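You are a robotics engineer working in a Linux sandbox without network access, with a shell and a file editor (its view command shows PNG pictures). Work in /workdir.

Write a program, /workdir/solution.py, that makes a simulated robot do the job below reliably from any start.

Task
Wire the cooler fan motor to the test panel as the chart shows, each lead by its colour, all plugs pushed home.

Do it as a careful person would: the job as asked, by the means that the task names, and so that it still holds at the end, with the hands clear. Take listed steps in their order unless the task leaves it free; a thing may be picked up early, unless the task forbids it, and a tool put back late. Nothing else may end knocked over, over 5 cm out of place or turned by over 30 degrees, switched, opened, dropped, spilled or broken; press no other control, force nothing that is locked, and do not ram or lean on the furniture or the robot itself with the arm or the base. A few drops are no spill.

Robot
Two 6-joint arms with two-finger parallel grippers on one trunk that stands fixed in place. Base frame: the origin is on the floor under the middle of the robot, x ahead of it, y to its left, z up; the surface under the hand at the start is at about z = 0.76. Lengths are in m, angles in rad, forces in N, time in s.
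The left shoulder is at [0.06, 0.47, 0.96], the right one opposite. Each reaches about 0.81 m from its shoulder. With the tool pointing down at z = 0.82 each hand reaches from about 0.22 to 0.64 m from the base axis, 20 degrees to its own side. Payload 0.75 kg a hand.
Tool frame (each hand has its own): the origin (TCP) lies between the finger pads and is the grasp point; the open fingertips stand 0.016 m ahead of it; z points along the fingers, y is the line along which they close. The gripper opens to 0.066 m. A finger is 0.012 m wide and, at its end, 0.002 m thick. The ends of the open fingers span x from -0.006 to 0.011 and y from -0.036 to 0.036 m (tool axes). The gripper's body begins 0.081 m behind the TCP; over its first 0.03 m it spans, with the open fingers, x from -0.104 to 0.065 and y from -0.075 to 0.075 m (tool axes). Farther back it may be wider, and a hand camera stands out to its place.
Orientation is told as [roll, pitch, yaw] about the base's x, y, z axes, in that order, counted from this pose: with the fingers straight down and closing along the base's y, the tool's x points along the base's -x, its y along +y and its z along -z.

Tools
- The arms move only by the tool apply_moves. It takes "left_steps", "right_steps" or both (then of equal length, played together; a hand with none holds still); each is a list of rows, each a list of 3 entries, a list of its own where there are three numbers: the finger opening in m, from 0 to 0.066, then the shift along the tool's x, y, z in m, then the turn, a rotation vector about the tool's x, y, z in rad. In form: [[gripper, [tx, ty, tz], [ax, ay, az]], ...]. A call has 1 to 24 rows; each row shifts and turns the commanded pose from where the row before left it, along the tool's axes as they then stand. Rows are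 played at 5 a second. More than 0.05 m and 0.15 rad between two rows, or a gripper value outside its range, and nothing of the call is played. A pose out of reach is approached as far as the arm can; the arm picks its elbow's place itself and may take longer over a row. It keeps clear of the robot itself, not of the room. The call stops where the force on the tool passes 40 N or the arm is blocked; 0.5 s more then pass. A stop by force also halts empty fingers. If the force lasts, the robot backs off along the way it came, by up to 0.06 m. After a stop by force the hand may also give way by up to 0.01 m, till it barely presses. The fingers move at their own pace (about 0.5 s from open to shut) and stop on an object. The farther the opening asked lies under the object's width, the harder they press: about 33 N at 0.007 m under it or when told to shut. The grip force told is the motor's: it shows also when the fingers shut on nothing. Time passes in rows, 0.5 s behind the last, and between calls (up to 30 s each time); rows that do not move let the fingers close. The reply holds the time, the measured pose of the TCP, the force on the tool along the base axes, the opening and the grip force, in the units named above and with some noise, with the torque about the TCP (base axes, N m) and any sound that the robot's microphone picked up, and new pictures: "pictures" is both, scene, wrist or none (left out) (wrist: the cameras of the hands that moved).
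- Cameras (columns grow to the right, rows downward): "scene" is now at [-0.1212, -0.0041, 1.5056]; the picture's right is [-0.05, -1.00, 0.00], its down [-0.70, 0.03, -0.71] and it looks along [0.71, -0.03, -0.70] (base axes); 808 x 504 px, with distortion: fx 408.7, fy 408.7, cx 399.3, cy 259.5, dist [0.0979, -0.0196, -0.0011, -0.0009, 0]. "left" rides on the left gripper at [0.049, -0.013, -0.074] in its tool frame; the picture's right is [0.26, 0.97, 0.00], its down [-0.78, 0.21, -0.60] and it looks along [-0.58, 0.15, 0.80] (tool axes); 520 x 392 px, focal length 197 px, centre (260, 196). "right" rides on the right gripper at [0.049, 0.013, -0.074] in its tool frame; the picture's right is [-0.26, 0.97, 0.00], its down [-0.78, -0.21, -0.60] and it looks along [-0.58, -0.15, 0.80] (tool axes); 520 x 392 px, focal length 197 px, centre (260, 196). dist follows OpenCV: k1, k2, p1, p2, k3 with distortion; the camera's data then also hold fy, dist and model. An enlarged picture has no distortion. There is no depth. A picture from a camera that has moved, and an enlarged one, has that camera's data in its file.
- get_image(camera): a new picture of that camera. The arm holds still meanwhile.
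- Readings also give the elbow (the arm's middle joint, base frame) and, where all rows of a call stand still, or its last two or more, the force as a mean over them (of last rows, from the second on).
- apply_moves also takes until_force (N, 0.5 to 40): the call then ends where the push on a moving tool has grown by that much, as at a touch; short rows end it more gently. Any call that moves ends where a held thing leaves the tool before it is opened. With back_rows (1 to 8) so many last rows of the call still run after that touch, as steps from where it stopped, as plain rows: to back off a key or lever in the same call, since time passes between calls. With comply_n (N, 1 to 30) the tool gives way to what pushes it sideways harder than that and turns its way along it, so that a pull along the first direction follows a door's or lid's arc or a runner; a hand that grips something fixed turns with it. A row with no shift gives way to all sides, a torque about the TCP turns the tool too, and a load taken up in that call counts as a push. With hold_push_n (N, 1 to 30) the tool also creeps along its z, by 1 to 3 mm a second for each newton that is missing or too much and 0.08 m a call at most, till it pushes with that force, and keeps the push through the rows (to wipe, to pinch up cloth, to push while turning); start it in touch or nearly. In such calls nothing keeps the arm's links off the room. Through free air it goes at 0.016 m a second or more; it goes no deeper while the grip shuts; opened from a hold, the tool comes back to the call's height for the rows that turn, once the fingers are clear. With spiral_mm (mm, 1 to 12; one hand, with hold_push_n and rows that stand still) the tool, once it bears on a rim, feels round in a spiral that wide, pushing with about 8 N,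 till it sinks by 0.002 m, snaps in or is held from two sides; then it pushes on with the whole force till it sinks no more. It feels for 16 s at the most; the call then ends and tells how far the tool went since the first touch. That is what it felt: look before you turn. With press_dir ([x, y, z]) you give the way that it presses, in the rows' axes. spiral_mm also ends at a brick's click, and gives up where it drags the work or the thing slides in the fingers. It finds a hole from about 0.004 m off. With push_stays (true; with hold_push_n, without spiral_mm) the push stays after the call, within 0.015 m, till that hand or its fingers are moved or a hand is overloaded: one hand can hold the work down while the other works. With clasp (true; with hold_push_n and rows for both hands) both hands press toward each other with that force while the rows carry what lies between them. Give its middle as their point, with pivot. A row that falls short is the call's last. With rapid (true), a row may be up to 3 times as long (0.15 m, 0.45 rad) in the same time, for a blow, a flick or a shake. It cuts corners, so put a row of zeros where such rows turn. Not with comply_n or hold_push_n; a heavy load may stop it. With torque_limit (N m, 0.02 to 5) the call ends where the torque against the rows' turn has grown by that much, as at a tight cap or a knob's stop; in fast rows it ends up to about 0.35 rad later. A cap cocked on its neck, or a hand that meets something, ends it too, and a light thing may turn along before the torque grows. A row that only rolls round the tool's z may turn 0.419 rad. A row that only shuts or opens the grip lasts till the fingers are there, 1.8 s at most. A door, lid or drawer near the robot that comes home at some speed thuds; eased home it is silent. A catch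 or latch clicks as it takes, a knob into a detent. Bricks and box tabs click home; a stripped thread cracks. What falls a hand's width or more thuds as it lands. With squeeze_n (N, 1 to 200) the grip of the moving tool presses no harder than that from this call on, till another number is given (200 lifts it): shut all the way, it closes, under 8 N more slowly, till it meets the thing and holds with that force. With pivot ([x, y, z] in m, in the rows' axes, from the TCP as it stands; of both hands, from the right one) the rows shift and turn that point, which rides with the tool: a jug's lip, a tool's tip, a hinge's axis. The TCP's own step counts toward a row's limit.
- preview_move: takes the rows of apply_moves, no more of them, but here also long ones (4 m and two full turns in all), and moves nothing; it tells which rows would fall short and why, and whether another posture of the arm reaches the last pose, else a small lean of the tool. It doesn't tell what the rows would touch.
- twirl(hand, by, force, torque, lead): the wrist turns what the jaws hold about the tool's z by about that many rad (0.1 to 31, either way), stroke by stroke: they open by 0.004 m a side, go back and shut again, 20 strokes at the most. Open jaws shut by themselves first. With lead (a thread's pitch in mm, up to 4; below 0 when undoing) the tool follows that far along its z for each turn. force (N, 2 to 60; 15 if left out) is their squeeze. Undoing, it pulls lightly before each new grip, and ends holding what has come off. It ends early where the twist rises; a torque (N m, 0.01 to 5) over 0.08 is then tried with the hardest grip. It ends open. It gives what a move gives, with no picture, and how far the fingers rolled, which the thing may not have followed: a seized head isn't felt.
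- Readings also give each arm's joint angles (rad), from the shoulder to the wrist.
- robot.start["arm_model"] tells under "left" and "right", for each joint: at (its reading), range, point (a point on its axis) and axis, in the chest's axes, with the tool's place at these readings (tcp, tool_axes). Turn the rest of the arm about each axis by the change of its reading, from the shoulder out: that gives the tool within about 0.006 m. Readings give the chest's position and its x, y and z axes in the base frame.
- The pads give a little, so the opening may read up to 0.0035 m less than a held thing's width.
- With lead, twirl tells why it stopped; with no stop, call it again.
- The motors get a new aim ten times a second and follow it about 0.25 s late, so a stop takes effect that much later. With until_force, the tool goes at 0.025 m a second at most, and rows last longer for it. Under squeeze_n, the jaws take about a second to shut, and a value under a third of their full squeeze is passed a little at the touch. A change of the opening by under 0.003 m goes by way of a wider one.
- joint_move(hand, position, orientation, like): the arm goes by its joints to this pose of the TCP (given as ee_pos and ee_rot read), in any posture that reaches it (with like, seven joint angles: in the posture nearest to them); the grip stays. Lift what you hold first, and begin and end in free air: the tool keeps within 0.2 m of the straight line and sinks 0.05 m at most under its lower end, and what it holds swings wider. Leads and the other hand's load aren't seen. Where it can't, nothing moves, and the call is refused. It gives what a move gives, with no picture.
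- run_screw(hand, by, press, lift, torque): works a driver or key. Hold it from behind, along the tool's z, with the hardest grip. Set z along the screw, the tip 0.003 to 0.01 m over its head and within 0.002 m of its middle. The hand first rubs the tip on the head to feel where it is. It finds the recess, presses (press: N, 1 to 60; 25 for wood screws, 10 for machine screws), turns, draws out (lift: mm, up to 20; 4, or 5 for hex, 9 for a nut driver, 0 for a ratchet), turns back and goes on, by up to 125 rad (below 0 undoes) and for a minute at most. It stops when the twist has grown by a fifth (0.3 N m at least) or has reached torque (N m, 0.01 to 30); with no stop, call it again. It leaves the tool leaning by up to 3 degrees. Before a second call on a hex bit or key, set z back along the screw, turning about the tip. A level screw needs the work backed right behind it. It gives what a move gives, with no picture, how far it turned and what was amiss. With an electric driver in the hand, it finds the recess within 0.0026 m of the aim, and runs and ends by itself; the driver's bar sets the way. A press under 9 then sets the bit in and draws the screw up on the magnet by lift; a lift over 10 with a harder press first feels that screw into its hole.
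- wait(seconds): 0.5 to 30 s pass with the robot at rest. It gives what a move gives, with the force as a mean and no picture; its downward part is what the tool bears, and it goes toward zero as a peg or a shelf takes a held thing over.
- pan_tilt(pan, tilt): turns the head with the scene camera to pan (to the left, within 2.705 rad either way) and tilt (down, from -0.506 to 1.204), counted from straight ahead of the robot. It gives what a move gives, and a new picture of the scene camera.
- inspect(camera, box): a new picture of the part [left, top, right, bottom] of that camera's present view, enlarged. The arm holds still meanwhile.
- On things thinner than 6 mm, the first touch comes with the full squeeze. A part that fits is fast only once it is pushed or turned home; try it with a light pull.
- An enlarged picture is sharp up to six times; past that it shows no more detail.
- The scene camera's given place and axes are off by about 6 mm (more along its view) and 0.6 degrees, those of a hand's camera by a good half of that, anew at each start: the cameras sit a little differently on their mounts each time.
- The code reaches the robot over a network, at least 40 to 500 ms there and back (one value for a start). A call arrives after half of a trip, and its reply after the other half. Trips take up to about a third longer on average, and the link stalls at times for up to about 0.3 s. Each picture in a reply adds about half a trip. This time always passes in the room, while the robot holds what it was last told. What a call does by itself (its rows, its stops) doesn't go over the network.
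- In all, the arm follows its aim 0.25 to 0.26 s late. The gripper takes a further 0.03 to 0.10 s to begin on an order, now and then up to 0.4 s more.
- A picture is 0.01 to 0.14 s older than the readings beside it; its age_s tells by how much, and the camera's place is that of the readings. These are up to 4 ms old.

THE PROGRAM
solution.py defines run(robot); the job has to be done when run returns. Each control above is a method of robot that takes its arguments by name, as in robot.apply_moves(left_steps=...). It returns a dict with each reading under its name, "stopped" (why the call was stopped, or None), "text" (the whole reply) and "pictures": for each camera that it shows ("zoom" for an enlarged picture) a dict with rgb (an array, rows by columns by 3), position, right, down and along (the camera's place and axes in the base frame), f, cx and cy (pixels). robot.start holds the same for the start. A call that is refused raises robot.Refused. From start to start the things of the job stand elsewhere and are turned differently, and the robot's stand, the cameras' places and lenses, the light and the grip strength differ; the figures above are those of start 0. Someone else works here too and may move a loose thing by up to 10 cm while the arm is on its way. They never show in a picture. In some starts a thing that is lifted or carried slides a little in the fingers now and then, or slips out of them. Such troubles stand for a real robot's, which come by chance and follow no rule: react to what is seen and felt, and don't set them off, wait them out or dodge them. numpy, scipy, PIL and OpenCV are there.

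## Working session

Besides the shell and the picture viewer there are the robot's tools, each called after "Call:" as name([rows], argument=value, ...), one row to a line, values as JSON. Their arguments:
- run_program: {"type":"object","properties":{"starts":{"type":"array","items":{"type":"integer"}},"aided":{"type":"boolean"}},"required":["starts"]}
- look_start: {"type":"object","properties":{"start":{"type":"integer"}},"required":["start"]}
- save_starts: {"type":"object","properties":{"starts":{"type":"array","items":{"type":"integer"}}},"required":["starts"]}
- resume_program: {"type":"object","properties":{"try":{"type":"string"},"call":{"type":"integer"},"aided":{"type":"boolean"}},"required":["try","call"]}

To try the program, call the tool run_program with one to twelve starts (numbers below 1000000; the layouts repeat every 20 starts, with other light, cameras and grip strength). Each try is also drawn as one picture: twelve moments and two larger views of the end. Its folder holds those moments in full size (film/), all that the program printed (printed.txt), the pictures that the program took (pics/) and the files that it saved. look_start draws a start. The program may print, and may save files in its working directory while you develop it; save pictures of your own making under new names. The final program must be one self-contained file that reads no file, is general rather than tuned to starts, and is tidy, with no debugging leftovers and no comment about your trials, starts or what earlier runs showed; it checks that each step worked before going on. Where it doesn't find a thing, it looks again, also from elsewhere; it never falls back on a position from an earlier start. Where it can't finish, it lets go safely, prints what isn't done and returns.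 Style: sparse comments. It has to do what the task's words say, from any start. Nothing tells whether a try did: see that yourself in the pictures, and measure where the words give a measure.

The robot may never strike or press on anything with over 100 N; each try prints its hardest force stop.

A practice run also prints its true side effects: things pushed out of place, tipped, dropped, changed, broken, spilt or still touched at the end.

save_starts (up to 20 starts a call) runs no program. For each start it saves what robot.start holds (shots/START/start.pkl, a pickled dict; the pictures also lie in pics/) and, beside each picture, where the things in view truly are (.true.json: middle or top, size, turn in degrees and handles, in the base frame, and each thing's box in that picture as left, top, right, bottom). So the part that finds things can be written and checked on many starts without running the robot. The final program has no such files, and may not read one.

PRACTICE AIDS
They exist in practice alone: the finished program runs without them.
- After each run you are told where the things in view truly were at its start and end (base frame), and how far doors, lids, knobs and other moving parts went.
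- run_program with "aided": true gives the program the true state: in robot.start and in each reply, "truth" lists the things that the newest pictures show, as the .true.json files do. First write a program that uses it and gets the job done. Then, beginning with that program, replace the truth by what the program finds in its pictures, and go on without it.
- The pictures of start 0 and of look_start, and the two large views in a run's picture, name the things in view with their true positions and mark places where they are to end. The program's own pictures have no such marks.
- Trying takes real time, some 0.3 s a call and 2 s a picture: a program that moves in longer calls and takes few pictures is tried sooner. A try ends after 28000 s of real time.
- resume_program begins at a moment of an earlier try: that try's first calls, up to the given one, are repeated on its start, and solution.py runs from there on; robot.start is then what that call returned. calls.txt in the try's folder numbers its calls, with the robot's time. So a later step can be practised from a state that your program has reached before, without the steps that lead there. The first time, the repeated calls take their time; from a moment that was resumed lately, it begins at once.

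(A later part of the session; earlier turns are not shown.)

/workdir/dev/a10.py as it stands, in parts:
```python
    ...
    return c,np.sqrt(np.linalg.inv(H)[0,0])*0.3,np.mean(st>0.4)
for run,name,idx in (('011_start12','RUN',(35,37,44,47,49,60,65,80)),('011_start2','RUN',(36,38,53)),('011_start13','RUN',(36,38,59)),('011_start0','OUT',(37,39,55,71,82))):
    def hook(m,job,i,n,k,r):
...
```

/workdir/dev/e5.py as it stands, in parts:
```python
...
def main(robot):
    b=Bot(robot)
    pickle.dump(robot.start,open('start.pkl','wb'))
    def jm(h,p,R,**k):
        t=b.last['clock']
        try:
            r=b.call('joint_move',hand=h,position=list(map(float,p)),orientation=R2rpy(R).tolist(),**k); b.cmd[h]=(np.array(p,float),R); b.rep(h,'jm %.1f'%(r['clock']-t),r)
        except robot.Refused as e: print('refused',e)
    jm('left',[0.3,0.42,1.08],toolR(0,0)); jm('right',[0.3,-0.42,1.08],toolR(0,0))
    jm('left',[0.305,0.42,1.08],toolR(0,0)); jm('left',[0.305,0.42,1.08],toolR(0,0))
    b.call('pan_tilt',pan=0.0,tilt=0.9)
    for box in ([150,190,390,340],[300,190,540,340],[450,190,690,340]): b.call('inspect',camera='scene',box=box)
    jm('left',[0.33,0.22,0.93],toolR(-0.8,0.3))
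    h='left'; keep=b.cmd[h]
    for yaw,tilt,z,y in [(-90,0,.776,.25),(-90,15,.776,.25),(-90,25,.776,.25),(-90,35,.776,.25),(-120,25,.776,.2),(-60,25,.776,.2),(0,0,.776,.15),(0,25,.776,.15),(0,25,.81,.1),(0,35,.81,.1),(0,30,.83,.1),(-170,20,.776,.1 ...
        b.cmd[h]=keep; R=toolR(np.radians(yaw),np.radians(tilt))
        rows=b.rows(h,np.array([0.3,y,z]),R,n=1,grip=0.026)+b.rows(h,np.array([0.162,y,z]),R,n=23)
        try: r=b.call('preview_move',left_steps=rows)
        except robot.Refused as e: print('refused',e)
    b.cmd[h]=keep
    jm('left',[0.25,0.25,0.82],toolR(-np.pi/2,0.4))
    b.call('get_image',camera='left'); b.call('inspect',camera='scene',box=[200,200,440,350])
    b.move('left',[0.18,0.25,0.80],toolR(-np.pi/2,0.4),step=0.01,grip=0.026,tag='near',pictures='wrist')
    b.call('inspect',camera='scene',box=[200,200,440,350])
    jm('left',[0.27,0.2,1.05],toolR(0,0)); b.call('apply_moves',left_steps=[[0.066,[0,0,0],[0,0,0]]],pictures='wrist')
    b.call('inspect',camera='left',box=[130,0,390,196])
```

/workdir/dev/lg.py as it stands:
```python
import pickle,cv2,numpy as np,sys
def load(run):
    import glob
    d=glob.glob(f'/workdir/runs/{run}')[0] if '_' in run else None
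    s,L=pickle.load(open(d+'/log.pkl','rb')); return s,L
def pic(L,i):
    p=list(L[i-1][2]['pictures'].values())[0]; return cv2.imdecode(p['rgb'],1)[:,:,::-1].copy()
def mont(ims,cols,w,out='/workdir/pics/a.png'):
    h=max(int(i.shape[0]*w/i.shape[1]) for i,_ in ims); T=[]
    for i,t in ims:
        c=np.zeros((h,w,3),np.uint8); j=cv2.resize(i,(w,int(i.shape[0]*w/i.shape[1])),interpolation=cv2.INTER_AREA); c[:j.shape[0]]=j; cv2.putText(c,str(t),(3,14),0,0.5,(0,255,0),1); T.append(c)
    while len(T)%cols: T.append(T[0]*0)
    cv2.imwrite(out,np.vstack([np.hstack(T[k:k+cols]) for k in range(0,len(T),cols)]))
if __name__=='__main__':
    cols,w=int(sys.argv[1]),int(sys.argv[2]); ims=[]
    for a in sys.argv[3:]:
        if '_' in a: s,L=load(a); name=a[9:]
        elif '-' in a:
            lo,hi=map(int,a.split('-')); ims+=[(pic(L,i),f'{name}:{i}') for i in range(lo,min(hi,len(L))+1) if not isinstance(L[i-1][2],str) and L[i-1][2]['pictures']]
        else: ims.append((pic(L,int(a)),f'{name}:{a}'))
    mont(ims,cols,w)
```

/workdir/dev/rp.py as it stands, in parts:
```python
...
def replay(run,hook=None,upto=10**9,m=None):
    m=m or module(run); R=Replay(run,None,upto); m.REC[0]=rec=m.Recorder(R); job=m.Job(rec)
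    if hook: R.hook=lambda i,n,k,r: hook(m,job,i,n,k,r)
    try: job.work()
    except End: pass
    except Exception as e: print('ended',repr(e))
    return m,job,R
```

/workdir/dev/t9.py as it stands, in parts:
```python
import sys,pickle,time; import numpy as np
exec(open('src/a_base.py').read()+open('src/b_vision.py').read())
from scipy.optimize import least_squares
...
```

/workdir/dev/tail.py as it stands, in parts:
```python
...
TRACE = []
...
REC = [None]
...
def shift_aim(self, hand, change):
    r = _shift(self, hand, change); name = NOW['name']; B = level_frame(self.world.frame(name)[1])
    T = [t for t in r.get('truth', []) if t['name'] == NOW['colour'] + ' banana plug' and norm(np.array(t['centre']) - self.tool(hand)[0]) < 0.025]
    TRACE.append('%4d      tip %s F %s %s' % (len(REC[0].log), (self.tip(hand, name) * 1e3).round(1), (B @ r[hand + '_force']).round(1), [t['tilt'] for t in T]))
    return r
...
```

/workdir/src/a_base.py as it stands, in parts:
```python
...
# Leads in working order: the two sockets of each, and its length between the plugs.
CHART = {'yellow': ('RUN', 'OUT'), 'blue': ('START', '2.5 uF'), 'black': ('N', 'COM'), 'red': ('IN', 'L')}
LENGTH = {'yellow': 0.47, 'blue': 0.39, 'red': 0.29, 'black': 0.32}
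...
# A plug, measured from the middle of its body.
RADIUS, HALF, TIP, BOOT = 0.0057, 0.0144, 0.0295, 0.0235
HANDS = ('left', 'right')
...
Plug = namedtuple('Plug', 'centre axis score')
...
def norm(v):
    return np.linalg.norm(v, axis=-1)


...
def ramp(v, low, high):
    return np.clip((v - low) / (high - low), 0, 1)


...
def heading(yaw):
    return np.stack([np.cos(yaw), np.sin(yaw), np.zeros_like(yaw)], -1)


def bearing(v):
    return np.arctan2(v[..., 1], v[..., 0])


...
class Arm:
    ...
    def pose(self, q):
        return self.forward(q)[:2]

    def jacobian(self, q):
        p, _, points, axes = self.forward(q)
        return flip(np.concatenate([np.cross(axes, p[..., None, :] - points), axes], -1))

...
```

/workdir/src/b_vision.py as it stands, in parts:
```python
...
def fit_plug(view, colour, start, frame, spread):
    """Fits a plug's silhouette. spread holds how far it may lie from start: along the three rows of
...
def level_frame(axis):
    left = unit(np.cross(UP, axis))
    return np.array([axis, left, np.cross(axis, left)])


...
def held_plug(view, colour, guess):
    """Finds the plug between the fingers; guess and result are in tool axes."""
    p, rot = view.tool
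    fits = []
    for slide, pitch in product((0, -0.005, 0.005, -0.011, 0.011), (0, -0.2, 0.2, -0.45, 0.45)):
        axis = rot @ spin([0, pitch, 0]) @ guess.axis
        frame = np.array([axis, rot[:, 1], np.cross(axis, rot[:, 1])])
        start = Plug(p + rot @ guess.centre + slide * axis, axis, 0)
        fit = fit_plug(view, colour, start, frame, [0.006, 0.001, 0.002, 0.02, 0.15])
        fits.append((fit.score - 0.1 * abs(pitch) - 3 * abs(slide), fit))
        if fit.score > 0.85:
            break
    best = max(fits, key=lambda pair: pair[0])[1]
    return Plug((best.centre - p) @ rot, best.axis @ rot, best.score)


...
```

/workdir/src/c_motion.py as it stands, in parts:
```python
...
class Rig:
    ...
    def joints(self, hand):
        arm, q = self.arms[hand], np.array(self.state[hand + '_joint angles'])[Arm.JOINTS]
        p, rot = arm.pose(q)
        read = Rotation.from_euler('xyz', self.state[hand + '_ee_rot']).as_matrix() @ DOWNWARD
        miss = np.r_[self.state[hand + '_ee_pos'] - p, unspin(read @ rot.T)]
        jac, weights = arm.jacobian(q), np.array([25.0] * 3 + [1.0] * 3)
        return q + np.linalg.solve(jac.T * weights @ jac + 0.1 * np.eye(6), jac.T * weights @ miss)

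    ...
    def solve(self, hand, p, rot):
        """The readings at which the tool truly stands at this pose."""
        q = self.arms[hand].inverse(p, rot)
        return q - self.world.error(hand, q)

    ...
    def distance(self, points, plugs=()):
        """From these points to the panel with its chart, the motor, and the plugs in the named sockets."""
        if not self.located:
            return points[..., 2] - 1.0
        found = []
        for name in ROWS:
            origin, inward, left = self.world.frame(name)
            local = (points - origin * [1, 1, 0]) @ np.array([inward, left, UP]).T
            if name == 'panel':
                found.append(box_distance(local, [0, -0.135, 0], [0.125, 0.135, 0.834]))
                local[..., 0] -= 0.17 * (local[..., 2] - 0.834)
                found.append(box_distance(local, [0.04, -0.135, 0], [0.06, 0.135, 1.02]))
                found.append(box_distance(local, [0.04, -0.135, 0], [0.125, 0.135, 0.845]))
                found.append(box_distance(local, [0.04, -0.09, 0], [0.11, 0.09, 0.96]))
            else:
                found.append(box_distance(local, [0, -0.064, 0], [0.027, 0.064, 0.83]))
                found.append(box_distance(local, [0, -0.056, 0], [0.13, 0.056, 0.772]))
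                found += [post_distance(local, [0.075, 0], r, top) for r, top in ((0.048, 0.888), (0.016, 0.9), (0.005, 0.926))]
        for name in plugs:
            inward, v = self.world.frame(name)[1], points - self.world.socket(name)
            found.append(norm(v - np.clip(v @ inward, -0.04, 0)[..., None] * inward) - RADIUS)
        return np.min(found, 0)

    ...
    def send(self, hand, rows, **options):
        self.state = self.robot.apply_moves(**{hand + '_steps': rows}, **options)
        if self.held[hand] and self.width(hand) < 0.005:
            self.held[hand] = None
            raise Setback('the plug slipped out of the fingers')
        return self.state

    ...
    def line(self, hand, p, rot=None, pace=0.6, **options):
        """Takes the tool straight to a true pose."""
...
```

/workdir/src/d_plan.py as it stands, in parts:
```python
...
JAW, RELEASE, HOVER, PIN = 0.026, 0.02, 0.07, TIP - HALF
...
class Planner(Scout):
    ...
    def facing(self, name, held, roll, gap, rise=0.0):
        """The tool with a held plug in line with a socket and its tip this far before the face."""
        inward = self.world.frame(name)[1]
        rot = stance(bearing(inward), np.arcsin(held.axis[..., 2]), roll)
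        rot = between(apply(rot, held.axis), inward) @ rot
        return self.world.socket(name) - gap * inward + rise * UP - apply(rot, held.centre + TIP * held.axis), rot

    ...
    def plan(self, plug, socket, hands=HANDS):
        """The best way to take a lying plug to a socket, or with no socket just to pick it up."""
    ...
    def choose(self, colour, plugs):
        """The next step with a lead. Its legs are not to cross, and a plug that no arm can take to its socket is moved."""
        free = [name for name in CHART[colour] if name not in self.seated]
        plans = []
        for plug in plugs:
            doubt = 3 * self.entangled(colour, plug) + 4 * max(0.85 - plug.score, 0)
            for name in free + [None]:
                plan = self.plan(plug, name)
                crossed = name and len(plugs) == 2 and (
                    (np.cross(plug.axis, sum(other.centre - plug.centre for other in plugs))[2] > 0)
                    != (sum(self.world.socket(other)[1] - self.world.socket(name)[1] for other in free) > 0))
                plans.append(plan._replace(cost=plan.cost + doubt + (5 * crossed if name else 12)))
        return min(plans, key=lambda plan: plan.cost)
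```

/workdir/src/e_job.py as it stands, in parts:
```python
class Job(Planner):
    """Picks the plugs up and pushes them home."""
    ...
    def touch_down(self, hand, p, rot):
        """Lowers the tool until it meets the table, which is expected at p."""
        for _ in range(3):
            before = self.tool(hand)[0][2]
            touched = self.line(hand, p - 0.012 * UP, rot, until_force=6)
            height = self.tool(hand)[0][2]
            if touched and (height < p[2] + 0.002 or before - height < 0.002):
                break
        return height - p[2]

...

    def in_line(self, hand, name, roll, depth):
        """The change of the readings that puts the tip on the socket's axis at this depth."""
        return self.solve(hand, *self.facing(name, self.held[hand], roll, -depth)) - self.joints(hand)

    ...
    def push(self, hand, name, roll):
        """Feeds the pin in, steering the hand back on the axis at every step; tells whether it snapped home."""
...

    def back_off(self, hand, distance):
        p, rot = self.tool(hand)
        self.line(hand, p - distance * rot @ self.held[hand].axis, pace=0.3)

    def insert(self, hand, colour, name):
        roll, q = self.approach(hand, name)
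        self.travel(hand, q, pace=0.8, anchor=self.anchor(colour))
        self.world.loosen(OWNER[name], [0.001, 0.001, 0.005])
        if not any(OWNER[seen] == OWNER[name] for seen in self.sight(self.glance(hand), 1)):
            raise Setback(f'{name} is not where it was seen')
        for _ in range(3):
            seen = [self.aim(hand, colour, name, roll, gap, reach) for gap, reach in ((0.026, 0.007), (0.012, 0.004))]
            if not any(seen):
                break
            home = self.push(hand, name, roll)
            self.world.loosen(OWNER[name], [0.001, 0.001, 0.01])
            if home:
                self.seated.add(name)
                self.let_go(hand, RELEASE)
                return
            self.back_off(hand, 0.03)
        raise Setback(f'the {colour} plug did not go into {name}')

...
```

View /workdir/pics/a.png

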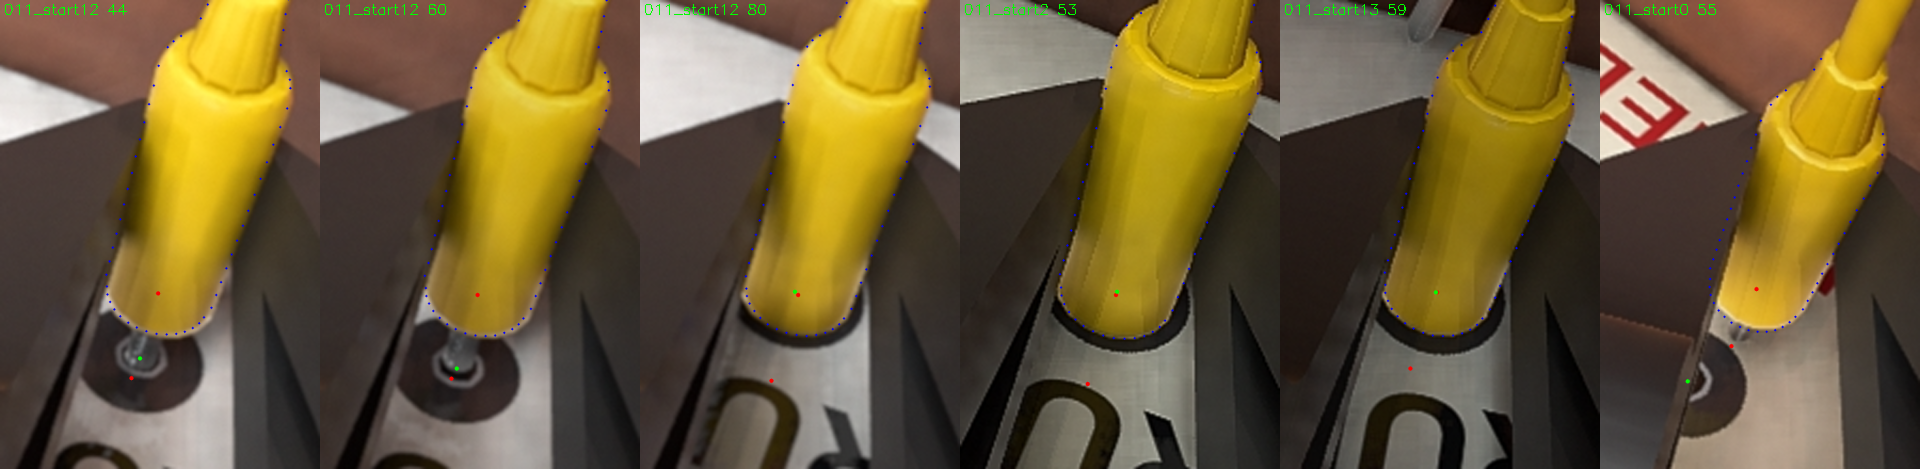

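```bash
cd /workdir/dev; cat > a11.py <<'E'
from rp import *
np.set_printoptions(precision=1,suppress=True,linewidth=190)
for run,lo,hi in (('011_start0',46,54),('011_start12',69,79),('011_start2',43,52),('011_start13',50,58)):
    def hook(m,job,i,n,k,r):
        if not lo<i<=hi or n!='apply_moves': return
        h='left'; q=job.joints(h); a=job.arms[h]; p=a.pose(q)[0]; B=m.level_frame(m.heading(m.bearing(p-a.shoulder)))
        print(i-1,'lagq',job.lag[h]*1e3,'lead rad/tan/up',B@(a.pose(q+job.lag[h])[0]-p)*1e3,'F',B@job.state[h+'_force'],'r %.2f'%m.norm((p-a.shoulder)[:2]), 'next',np.array(k['left_steps'][0][1])*2e3)
    replay(run,hook,hi)
E
python3 a11.py
```

```text
46 lagq [-2.3958  8.5795 -2.1503  1.813  -4.7062  0.8218] lead rad/tan/up [-0.0529  1.2659 -4.6702] F [-10.3443   0.0782   2.1   ] r 0.71 next [-2.6384  0.6441  1.4038]
47 lagq [-7.9786 11.6021 -9.0952  9.4037 -0.4238 -6.1589] lead rad/tan/up [ 0.3547  4.5416 -4.683 ] F [-16.9674   0.1928   3.7   ] r 0.71 next [-15.6847   7.9603   1.1238]
48 lagq [-29.7603   5.9869  -7.5087  -2.2315  10.3859   2.9106] lead rad/tan/up [-0.9917 21.7533 -2.2681] F [ 3.3522 -2.3943  0.8   ] r 0.71 next [-15.6787   6.9424  -0.1394]
49 lagq [-51.5324   2.5435  -9.9353 -10.0237  19.6694   8.6637] lead rad/tan/up [-1.9331 38.3886  0.3472] F [ 4.7169 -5.0309 -0.4   ] r 0.71 next [-16.1333   6.6018   0.1337]
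50 lagq [-74.4604  -0.1282 -11.4373 -12.4932  12.9835  12.7817] lead rad/tan/up [-1.1934 54.3953  3.7318] F [-3.1535 -6.8407 -1.3   ] r 0.70 next [-15.8733   4.1543   0.84  ]
51 lagq [-97.1894  -1.9834 -13.8403 -14.2488   6.0625   6.5646] lead rad/tan/up [-0.6864 70.2885  6.8884] F [-4.0353 -8.7571 -1.1   ] r 0.70 next [-15.795    4.0791   1.0944]
52 lagq [-118.3468   -2.7281  -17.8849  -22.7533    1.854    -5.0511] lead rad/tan/up [-0.6269 86.0266  9.8658] F [ -4.5514 -11.2327  -1.1   ] r 0.70 next [-15.6637   4.2753   1.2174]
53 lagq [-0. -0. -0. -0. -0. -0.] lead rad/tan/up [0. 0. 0.] F [10.1534 -1.0191 -0.4   ] r 0.70 next [0.6321 3.0186 3.7248]
69 lagq [ -7.154    8.7804  -5.1851   8.4878   0.1709 -12.5362] lead rad/tan/up [ 0.8234  2.2121 -2.3197] F [-8.119  -1.0451  0.8   ] r 0.42 next [-2.9268  0.4573  0.663 ]
70 lagq [-11.4894  12.0598  -9.9661   4.9015  -0.6302  -9.7704] lead rad/tan/up [ 2.4062  4.4499 -2.4387] F [-12.65   -1.574   4.   ] r 0.42 next [-4.2006  2.6084 -1.0438]
71 lagq [-19.6816   8.6484  -8.0322  -7.2872  -8.6891  -0.136 ] lead rad/tan/up [ 3.5041  9.2469 -1.1424] F [-13.1634  -3.925    5.5   ] r 0.42 next [-4.2393  2.774  -1.1276]
72 lagq [-31.4047   5.2896  -6.1979  -5.3115 -14.1192 -10.4159] lead rad/tan/up [ 4.1854 14.1193  0.1225] F [-11.1948  -5.5134   5.8   ] r 0.42 next [-4.2142  2.9765 -0.9237]
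73 lagq [-42.5198   2.8681  -6.2539  -5.1041 -17.6434 -14.0383] lead rad/tan/up [ 5.0526 18.9493  1.3684] F [-9.3238 -6.2086  5.9   ] r 0.42 next [-4.2914  3.0342 -1.1075]
74 lagq [-53.3475   0.3341  -8.2465  -6.6876 -16.7029  -7.6155] lead rad/tan/up [ 5.8017 23.7839  2.9322] F [-8.988  -7.2909  6.    ] r 0.42 next [-4.3138  2.8772 -1.2648]
75 lagq [-54.5915  -1.5122 -11.7864 -13.3326   3.1148  16.5296] lead rad/tan/up [ 3.6205 24.6893  3.5482] F [-3.5976 -8.3873 -5.2   ] r 0.43 next [-2.6926 -0.2834  1.514 ]
76 lagq [-57.5369   6.4166 -16.1462  -9.2684   0.1205   9.257 ] lead rad/tan/up [ 4.7315 25.8572  1.4854] F [-10.5799  -7.7895  -0.5   ] r 0.43 next [-2.9365  0.9582  2.0842]
77 lagq [-61.2491  10.366  -15.8446  -9.4247  -6.5995   2.9463] lead rad/tan/up [ 5.1946 27.7172  0.0488] F [-14.1903  -9.1835   3.9   ] r 0.43 next [-2.692   0.7851  2.2026]
78 lagq [-61.4409  12.1524 -11.2731  -7.1142  -9.9503  -6.5963] lead rad/tan/up [ 3.7308 27.7259 -1.769 ] F [-14.7507  -9.4211   6.3   ] r 0.43 next [ 20.1144 -17.7561  -0.1496]
43 lagq [ -9.0501   9.074   -9.6574   8.6389   6.0437 -16.2565] lead rad/tan/up [ 1.4483  2.8048 -1.3837] F [-7.2126 -1.6667  0.6   ] r 0.36 next [-2.8349  0.7127  0.1418]
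44 lagq [-16.9868   8.2326  -9.5658   1.7457   4.4695  -8.3813] lead rad/tan/up [ 1.9423  6.0992 -0.9421] F [-9.0202 -2.0288  2.1   ] r 0.36 next [-4.0674  2.9794 -0.7638]
45 lagq [-27.3128   2.3539  -3.718  -16.3741   0.1206   7.4227] lead rad/tan/up [ 1.4334 11.054   0.2544] F [-5.2919 -5.3746  0.2   ] r 0.36 next [-4.056   3.2213 -0.7039]
46 lagq [-40.543   -3.2803  -0.3122 -18.9271  -0.6295   3.7783] lead rad/tan/up [ 0.8494 15.9798  1.564 ] F [-1.5209 -8.5004  0.7   ] r 0.36 next [-4.0021  3.2834 -0.7908]
47 lagq [-54.1996  -8.5444   0.9027 -15.1537   0.9105   5.8991] lead rad/tan/up [ 0.4992 20.6786  3.0479] F [  1.0534 -11.1955  -1.7   ] r 0.36 next [-4.0038  2.8953 -0.9192]
48 lagq [-65.4911 -12.855    2.351  -24.0889   1.6837  22.435 ] lead rad/tan/up [ 0.2674 25.4741  4.3469] F [  4.1968 -13.1881  -5.7   ] r 0.36 next [-4.0339  2.7522 -0.7332]
49 lagq [-60.7881  -8.0874  -0.874  -24.9736  12.3191  34.2383] lead rad/tan/up [-0.9191 24.5112  2.9474] F [ 5.0799 -9.879  -7.1   ] r 0.36 next [-2.096  -0.6979  2.978 ]
50 lagq [-62.6214   7.324  -13.4231  -6.9696  21.0136   4.3205] lead rad/tan/up [ 0.1382 24.3419 -0.2713] F [ -4.637  -10.5806  -3.6   ] r 0.36 next [-1.8091 -0.5631  3.9637]
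51 lagq [-56.5824  13.9349 -10.3774  -6.7789  14.4814  -1.1219] lead rad/tan/up [-0.8363 21.9568 -3.1518] F [-8.3686 -9.6859  4.3   ] r 0.37 next [ 15.8231 -13.9738  -2.7863]
50 lagq [-20.6742   6.6514 -14.1821  -1.297    7.979   -8.6984] lead rad/tan/up [3.7553 7.2292 0.8221] F [-6.4597 -1.4671 -1.6   ] r 0.34 next [-2.7865 -0.4132  0.4631]
51 lagq [-28.3192   7.0876 -17.9888   2.6595   5.0092 -14.7286] lead rad/tan/up [5.4617 8.9326 1.324 ] F [-8.6685 -2.8942 -1.4   ] r 0.34 next [-3.372   1.1056 -0.1111]
52 lagq [-35.6891   3.8765 -16.033  -11.1302   1.5444 -10.3172] lead rad/tan/up [ 6.4081 12.2814  2.4938] F [-9.3027 -5.3433 -1.9   ] r 0.34 next [-3.4249  1.5409 -0.046 ]
53 lagq [-41.7342   0.223  -14.3272 -19.5903   1.1413  -5.1308] lead rad/tan/up [ 6.7043 15.0518  3.6884] F [-7.1473 -8.2168 -3.9   ] r 0.34 next [-3.1728  1.1383  0.2302]
54 lagq [-49.922   -1.3867 -15.3032 -21.4294  -0.4768 -10.2125] lead rad/tan/up [ 7.5882 17.7574  4.5227] F [-8.1866 -8.8555 -2.9   ] r 0.34 next [-3.2929  1.4929  0.1386]
55 lagq [-57.1807  -3.3413 -15.7871 -24.1886  -1.568   -3.2034] lead rad/tan/up [ 8.2664 20.3261  5.4075] F [-10.9413  -9.5157  -4.1   ] r 0.34 next [-3.1284  0.9054  0.4241]
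56 lagq [-63.3923  -3.6294 -18.4446 -28.2751   0.4619   4.3042] lead rad/tan/up [ 9.1806 22.9588  6.2455] F [ -9.6818 -11.8542  -3.3   ] r 0.34 next [-3.2612  1.1859  0.2199]
57 lagq [-63.313   -4.4388 -21.0948 -24.7414  10.4099   3.744 ] lead rad/tan/up [ 8.5683 23.7464  6.9998] F [ -7.2645 -10.5464  -5.    ] r 0.34 next [24.5817 -9.9546  0.0463]
```

```bash
cd /workdir; python3 dev/lg.py 3 620 011_start12 83 011_start2 56 011_start13 62 66 011_start2 63 65; ls runs/011_start0/film runs/009_start12/pics | head -40
```

```text
runs/009_start12/pics:
000_left.json
000_left.png
000_right.json
000_right.png
000_scene.json
000_scene.png
004_scene.json
004_scene.png
005_zoom.json
005_zoom.png
006_zoom.json
006_zoom.png
007_zoom.json
007_zoom.png
010_left.json
010_left.png
012_left.json
012_left.png
015_left.json
015_left.png
019_right.json
019_right.png
021_right.json
021_right.png
024_right.json
024_right.png
026_zoom.json
026_zoom.png
027_zoom.json
027_zoom.png
028_zoom.json
028_zoom.png
031_zoom.json
031_zoom.png
033_zoom.json
033_zoom.png
038_zoom.json
038_zoom.png
042_left.jsonTraceback (most recent call last):
  File "/workdir/dev/lg.py", line 20, in <module>
    else: ims.append((pic(L,int(a)),f'{name}:{a}'))
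                      ~~~^^^^^^^^^^
  File "/workdir/dev/lg.py", line 7, in pic
    p=list(L[i-1][2]['pictures'].values())[0]; return cv2.imdecode(p['rgb'],1)[:,:,::-1].copy()
      ~~~~~~~~~~~~~~~~~~~~~~~~~~~~~~~~~~~~^^^
IndexError: list index out of range
```

View /workdir/pics/a.png

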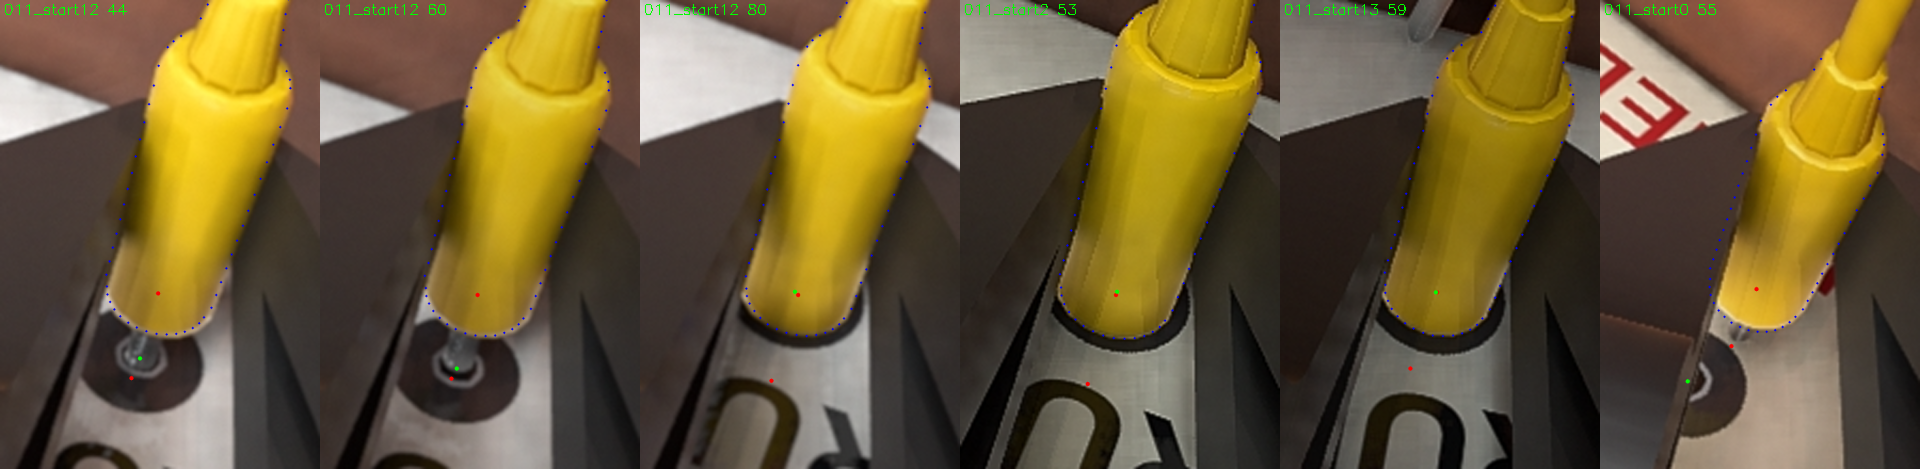

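View /workdir/runs/011_start0/film.png

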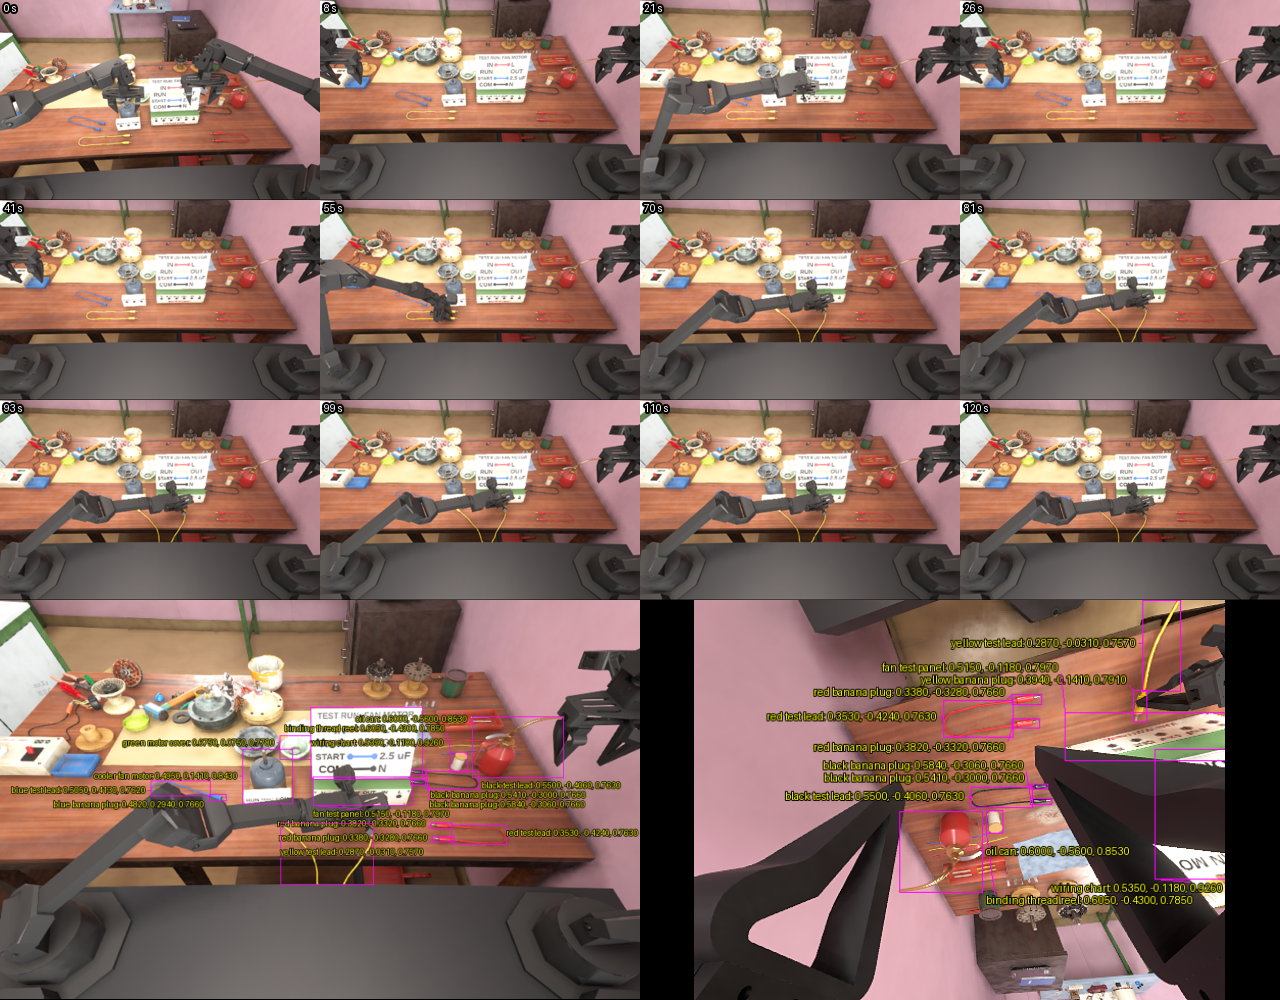

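```bash
cd /workdir; python3 dev/lg.py 3 620 011_start12 84 011_start2 57 011_start13 63 67 011_start2 61-66
```

```text
(no output)
```

View /workdir/pics/a.png

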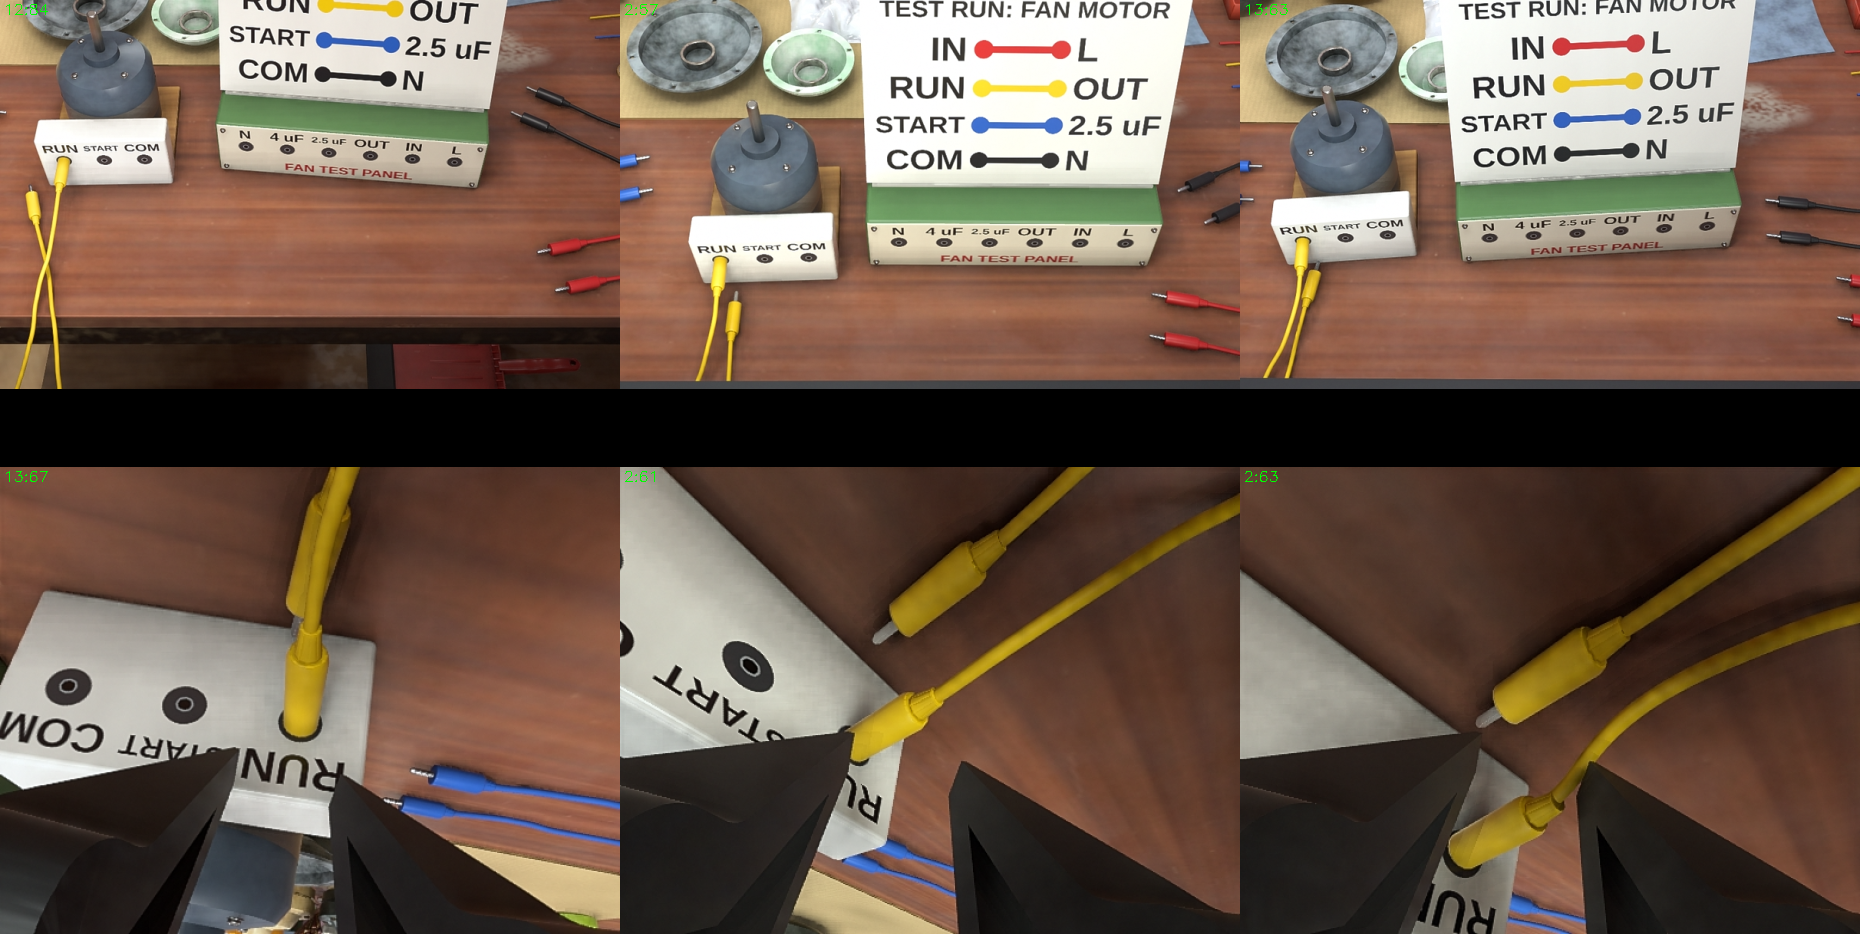

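```bash
cd /workdir; cat > dev/ed.py <<'E'
def sub(f,a,b):
    f='/workdir/'+f; s=open(f).read(); assert s.count(a)==1,(f,a,s.count(a)); open(f,'w').write(s.replace(a,b))
def cut(f,a,b,new):
    f='/workdir/'+f; s=open(f).read(); i=s.index(a); j=s.index(b,i) if b else len(s); open(f,'w').write(s[:i]+new+s[j:])
A,B,C,D,E='src/a_base.py','src/b_vision.py','src/c_motion.py','src/d_plan.py','src/e_job.py'
E
cd dev; python3 - <<'X'
from ed import *
sub(A,'0.0057, 0.0144, 0.0295, 0.0235','0.00585, 0.0148, 0.0293, 0.024')
sub(B,'''    fits = []
    for slide, pitch in product''','''    frame = np.array([guess.axis, [0, 1, 0], np.cross(guess.axis, [0, 1, 0])]) @ rot.T
    same = fit_plug(view, colour, Plug(p + rot @ guess.centre, frame[0], 0), frame, [0.003, 0.001, 0.002, 0.02, 0.025])
    fits = [(same.score + 0.08, same)]
    for slide, pitch in product''')
sub(B,'''(0, -0.2, 0.2, -0.45, 0.45)):
''','''(0, -0.2, 0.2, -0.45, 0.45)):
        if fits[-1][1].score > 0.85:
            break
''')
sub(B,'''        if fit.score > 0.85:
            break
''','')
cut(E,'    def in_line','    def back_off','''    def push(self, hand, name, roll, rise):
        """Feeds the pin in, steering the hand back on the axis at every step; tells whether it snapped home."""
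        self.line(hand, *self.facing(name, self.held[hand], roll, 0.007, rise), pace=0.3)
        frame, slack = level_frame(self.world.frame(name)[1]), self.lag[hand]
        tip, idle, free, stuck = self.tip(hand, name), self.state[hand + '_force'] @ frame[0], 1.0, 0
        for _ in range(32):
            inside = tip[0] > 0.003
            step = np.r_[0.0005 + 0.002 * free, -0.8 * (tip[1:] - [0, 0 if inside else rise])] @ frame
            load = (1 - free) * (2.5 if inside else 1.5 if stuck < 3 else 0) * frame[0]
            jac = self.arms[hand].jacobian(self.joints(hand))
            reply = self.shift_aim(hand, np.linalg.solve(jac, np.r_[step, 0, 0, 0]) + load @ jac[:3] / self.STIFFNESS)
            before, tip, force = tip, self.tip(hand, name), reply[hand + '_force'] @ frame[0]
            if tip[0] < -0.002:
                idle = force
            else:
                free = ramp(tip[0] - before[0], 0.0003, 0.002)
                stuck += free < 0.5
            home = 'snap' in str(reply.get('heard'))
            if (home or reply['stopped'] or idle - force > 24 or tip[0] > PIN + 0.004 or norm(tip[1:]) > 0.005
                    or tip[0] < 0.003 and (stuck > 5 or idle - force > 10)):
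                break
        self.shift_aim(hand, np.clip(slack, -self.FRICTION, self.FRICTION) - self.lag[hand])
        return home

''')
sub(E,'''        for _ in range(3):
            seen =''','''        for rise in (0.0003, 0.0008, -0.001, 0.002, -0.002):
            seen =''')
sub(E,'self.push(hand, name, roll)','self.push(hand, name, roll, rise)')
sub(E,'((0.026, 0.007), (0.012, 0.004))','((0.026, 0.007), (0.014, 0.004))')
sub(C,"np.clip(v @ inward, -0.04, 0)","np.clip(v @ inward, -0.08, 0)")
sub(D,"plans.append(plan._replace(cost=plan.cost + doubt + (5 * crossed if name else 12)))","plans.append(plan._replace(cost=plan.cost + doubt + (5 * crossed + 4 * (name != free[-1]) if name else 12)))")
sub(A,"'red': ('IN', 'L')","'red': ('L', 'IN')")
X
cd ..; cat >> dev/tail.py <<'E'
_look = Job.look
def look(self):
    _look(self); T = {}
    for n, k, r in REC[0].log[-3:]:
        for t in r.get('truth', []):
            if 'plug' in t['name']: T[t['name'][:3], tuple(t['centre'])] = t
    o, n, l = self.world.frame('panel')
    TRACE.append('%4d   TRUTH ' % len(REC[0].log) + ' '.join('%s(%d,%d,%d|%d)' % (k[0], *(1e3 * (np.array(k[1]) - [0, 0, .76])), t['tilt']) for k, t in sorted(T.items())))
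Job.look = look
E
dev/build.sh
```

```text
1388 solution.py
```

Call:
run_program(starts=[12,2,0,13], aided=true)

```text
start 12: the program ran to its end; ended at 749 s after 568 calls; force stops 0; side effects: none; picture: runs/013_start12/film.png
truly, at the start (base frame, m): red test lead middle [0.364, -0.352, 0.763]; red banana plug middle [0.32, -0.265, 0.766], turned 12.0 degrees; red banana plug middle [0.363, -0.255, 0.766], turned 12.0 degrees; yellow test lead middle [0.341, 0.46, 0.762]; yellow banana plug middle [0.376, 0.323, 0.766], turned 23.0 degrees; yellow banana plug middle [0.416, 0.34, 0.766], turned 23.0 degrees; blue test lead middle [0.53, 0.47, 0.762]; blue banana plug middle [0.497, 0.353, 0.766], turned -6.0 degrees; blue banana plug middle [0.541, 0.349, 0.766], turned -6.0 degrees; black test lead middle [0.493, -0.353, 0.763]; black banana plug middle [0.527, -0.253, 0.766], turned -32.0 degrees; black banana plug middle [0.565, -0.275, 0.766], turned -32.0 degrees; wiring chart middle [0.532, -0.057, 0.926], turned -95.0 degrees; fan test panel middle [0.513, -0.055, 0.797], turned -95.0 degrees; cooler fan motor middle [0.508, 0.198, 0.843], turned -89.0 degrees; binding thread reel middle [0.605, -0.38, 0.785], turned 90.0 degrees
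truly, at the end (base frame, m): red test lead middle [0.344, -0.09, 0.786]; red banana plug middle [0.438, -0.091, 0.802], turned -74.0 degrees; red banana plug middle [0.428, -0.132, 0.802], turned 82.0 degrees; yellow test lead middle [0.324, 0.089, 0.774]; yellow banana plug middle [0.447, -0.05, 0.802], turned -104.0 degrees; yellow banana plug middle [0.43, 0.235, 0.802], turned -174.0 degrees; blue test lead middle [0.339, 0.1, 0.77]; blue banana plug middle [0.458, -0.009, 0.802], turned 128.0 degrees; blue banana plug middle [0.419, 0.237, 0.766], turned 129.0 degrees; black test lead middle [0.358, 0.102, 0.782]; black banana plug middle [0.431, 0.156, 0.802], turned 91.0 degrees; black banana plug middle [0.477, 0.072, 0.802], turned -3.0 degrees; oil can middle [0.6, -0.51, 0.853], turned 90.0 degrees; cooler fan motor middle [0.508, 0.198, 0.843], turned -89.0 degrees; binding thread reel middle [0.605, -0.38, 0.785], turned 90.0 degrees
the yellow plug did not go into OUT
the blue plug is not where it was seen
the fingers did not close on the blue plug alone
the blue plug is not where it was seen
the black plug did not go into N
Not done: the blue lead is not plugged into START.

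start 2: the program ran to its end; ended at 318 s after 189 calls; force stops 0; side effects: tr red lead is still touched; tr blue lead is still touched; picture: runs/013_start2/film.png
truly, at the start (base frame, m): red test lead middle [0.25, -0.328, 0.763]; red banana plug middle [0.247, -0.231, 0.766], turned -13.0 degrees; red banana plug middle [0.29, -0.24, 0.766], turned -13.0 degrees; yellow test lead middle [0.249, 0.434, 0.762]; yellow banana plug middle [0.243, 0.293, 0.766], turned 6.0 degrees; yellow banana plug middle [0.286, 0.298, 0.766], turned 6.0 degrees; blue test lead middle [0.401, 0.42, 0.762]; blue banana plug middle [0.411, 0.299, 0.766], turned 14.0 degrees; blue banana plug middle [0.453, 0.31, 0.766], turned 14.0 degrees; black test lead middle [0.453, -0.386, 0.763]; black banana plug middle [0.387, -0.303, 0.766], turned 26.0 degrees; black banana plug middle [0.426, -0.284, 0.766], turned 26.0 degrees; wiring chart middle [0.41, -0.084, 0.926], turned -90.0 degrees; cooler fan motor middle [0.376, 0.146, 0.843], turned -88.0 degrees; fan test panel middle [0.391, -0.084, 0.797], turned -90.0 degrees; green motor cover middle [0.575, 0.125, 0.778], turned 90.0 degrees
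truly, at the end (base frame, m): red test lead middle [0.22, -0.176, 0.811]; red banana plug middle [0.315, -0.146, 0.802], turned 75.0 degrees; red banana plug middle [0.303, -0.196, 0.769], turned -174.0 degrees; yellow test lead middle [0.198, 0.018, 0.76]; yellow banana plug middle [0.316, -0.104, 0.802], turned 92.0 degrees; yellow banana plug middle [0.294, 0.191, 0.766], turned 139.0 degrees; blue test lead middle [0.229, 0.051, 0.784]; blue banana plug middle [0.316, -0.062, 0.802], turned -86.0 degrees; blue banana plug middle [0.301, 0.224, 0.766], turned 148.0 degrees; black test lead middle [0.453, -0.386, 0.763]; black banana plug middle [0.387, -0.303, 0.766], turned 26.0 degrees; black banana plug middle [0.426, -0.284, 0.766], turned 26.0 degrees; oil can middle [0.501, -0.512, 0.853], turned 90.0 degrees; binding thread reel middle [0.505, -0.38, 0.785], turned 90.0 degrees; cooler fan motor middle [0.376, 0.146, 0.843], turned -88.0 degrees; wiring chart middle [0.41, -0.084, 0.926], turned -90.0 degrees
no hand can get at the yellow plug
no hand can get at the yellow plug
no hand can get at the yellow plug
no hand can get at the blue plug
no hand can get at the blue plug
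no hand can get at the blue plug
the black plug is not where it was seen
the black plug is not where it was seen
the black plug is not where it was seen
the right arm did not get through
the right arm did not get through
the right arm did not get through
Not done: the yellow lead is not plugged into RUN.
Not done: the blue lead is not plugged into START.
Not done: the black lead is not plugged into N.
Not done: the black lead is not plugged into COM.
Not done: the red lead is not plugged into L.

start 0: the program ran to its end; ended at 617 s after 402 calls; force stops 0; side effects: none; picture: runs/013_start0/film.png
truly, at the start (base frame, m): red test lead middle [0.353, -0.424, 0.763]; red banana plug middle [0.338, -0.328, 0.766], turned -6.0 degrees; red banana plug middle [0.382, -0.332, 0.766], turned -6.0 degrees; yellow test lead middle [0.369, 0.282, 0.762]; yellow banana plug middle [0.346, 0.143, 0.766], turned -1.0 degrees; yellow banana plug middle [0.39, 0.143, 0.766], turned -1.0 degrees; blue test lead middle [0.505, 0.413, 0.762]; blue banana plug middle [0.441, 0.31, 0.766], turned -22.0 degrees; blue banana plug middle [0.482, 0.294, 0.766], turned -22.0 degrees; black test lead middle [0.55, -0.406, 0.763]; black banana plug middle [0.541, -0.3, 0.766], turned -8.0 degrees; black banana plug middle [0.584, -0.306, 0.766], turned -8.0 degrees; cooler fan motor middle [0.495, 0.141, 0.843], turned -86.0 degrees; wiring chart middle [0.535, -0.118, 0.926], turned -89.0 degrees; fan test panel middle [0.515, -0.118, 0.797], turned -89.0 degrees; green motor cover middle [0.675, 0.075, 0.778], turned 90.0 degrees
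truly, at the end (base frame, m): red test lead middle [0.314, -0.127, 0.783]; red banana plug middle [0.408, -0.132, 0.802], turned -13.0 degrees; red banana plug middle [0.397, -0.172, 0.802], turned 75.0 degrees; yellow test lead middle [0.351, 0.03, 0.783]; yellow banana plug middle [0.419, -0.091, 0.802], turned 74.0 degrees; yellow banana plug middle [0.415, 0.175, 0.802], turned -104.0 degrees; blue test lead middle [0.317, 0.044, 0.773]; blue banana plug middle [0.431, -0.051, 0.802], turned 77.0 degrees; blue banana plug middle [0.417, 0.135, 0.802], turned 131.0 degrees; black test lead middle [0.315, 0.046, 0.772]; black banana plug middle [0.421, 0.095, 0.802], turned -87.0 degrees; black banana plug middle [0.406, -0.014, 0.778], turned 95.0 degrees; oil can middle [0.6, -0.56, 0.853], turned 90.0 degrees; binding thread reel middle [0.606, -0.431, 0.785], turned 91.0 degrees
the fingers came down on something
the fingers came down on something
COM is not where it was seen
the black plug did not go into N
no hand can get at the black plug
Not done: the black lead is not plugged into N.

start 13: the program ran to its end; ended at 511 s after 270 calls; force stops 1, the hardest at 40 N; side effects: none; picture: runs/013_start13/film.png
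truly, at the start (base frame, m): red test lead middle [0.274, -0.39, 0.763]; red banana plug middle [0.269, -0.293, 0.766], turned -12.0 degrees; red banana plug middle [0.312, -0.3, 0.766], turned -12.0 degrees; yellow test lead middle [0.305, 0.463, 0.762]; yellow banana plug middle [0.258, 0.33, 0.766], turned -11.0 degrees; yellow banana plug middle [0.301, 0.322, 0.766], turned -11.0 degrees; blue test lead middle [0.429, 0.456, 0.762]; blue banana plug middle [0.407, 0.337, 0.766], turned -1.0 degrees; blue banana plug middle [0.451, 0.336, 0.766], turned -1.0 degrees; black test lead middle [0.373, -0.346, 0.763]; black banana plug middle [0.364, -0.24, 0.766], turned -8.0 degrees; black banana plug middle [0.407, -0.245, 0.766], turned -8.0 degrees; wiring chart middle [0.426, -0.037, 0.926], turned -86.0 degrees; cooler fan motor middle [0.4, 0.204, 0.843], turned -84.0 degrees; fan test panel middle [0.406, -0.038, 0.797], turned -86.0 degrees; green motor cover middle [0.575, 0.125, 0.778], turned 90.0 degrees
truly, at the end (base frame, m): red test lead middle [0.246, -0.134, 0.784]; red banana plug middle [0.337, -0.107, 0.802], turned -82.0 degrees; red banana plug middle [0.339, -0.149, 0.802], turned 168.0 degrees; yellow test lead middle [0.218, 0.075, 0.772]; yellow banana plug middle [0.334, -0.065, 0.802], turned 95.0 degrees; yellow banana plug middle [0.319, 0.236, 0.802], turned 120.0 degrees; blue test lead middle [0.25, 0.113, 0.774]; blue banana plug middle [0.331, -0.023, 0.802], turned -97.0 degrees; blue banana plug middle [0.336, 0.279, 0.766], turned 141.0 degrees; black test lead middle [0.373, -0.346, 0.763]; black banana plug middle [0.364, -0.24, 0.766], turned -8.0 degrees; black banana plug middle [0.407, -0.245, 0.766], turned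 -8.0 degrees; oil can middle [0.5, -0.51, 0.853], turned 90.0 degrees; binding thread reel middle [0.505, -0.38, 0.785], turned 90.0 degrees; cooler fan motor middle [0.4, 0.204, 0.843], turned -84.0 degrees; blue lead wire middle [0.571, -0.47, 0.761]
the plug slipped out of the fingers
the plug slipped out of the fingers
no hand can get at the blue plug
no hand can get at the blue plug
no hand can get at the blue plug
the black plug is not where it was seen
the black plug is not where it was seen
the black plug is not where it was seen
Not done: the blue lead is not plugged into START.
Not done: the black lead is not plugged into N.
Not done: the black lead is not plugged into COM.
```

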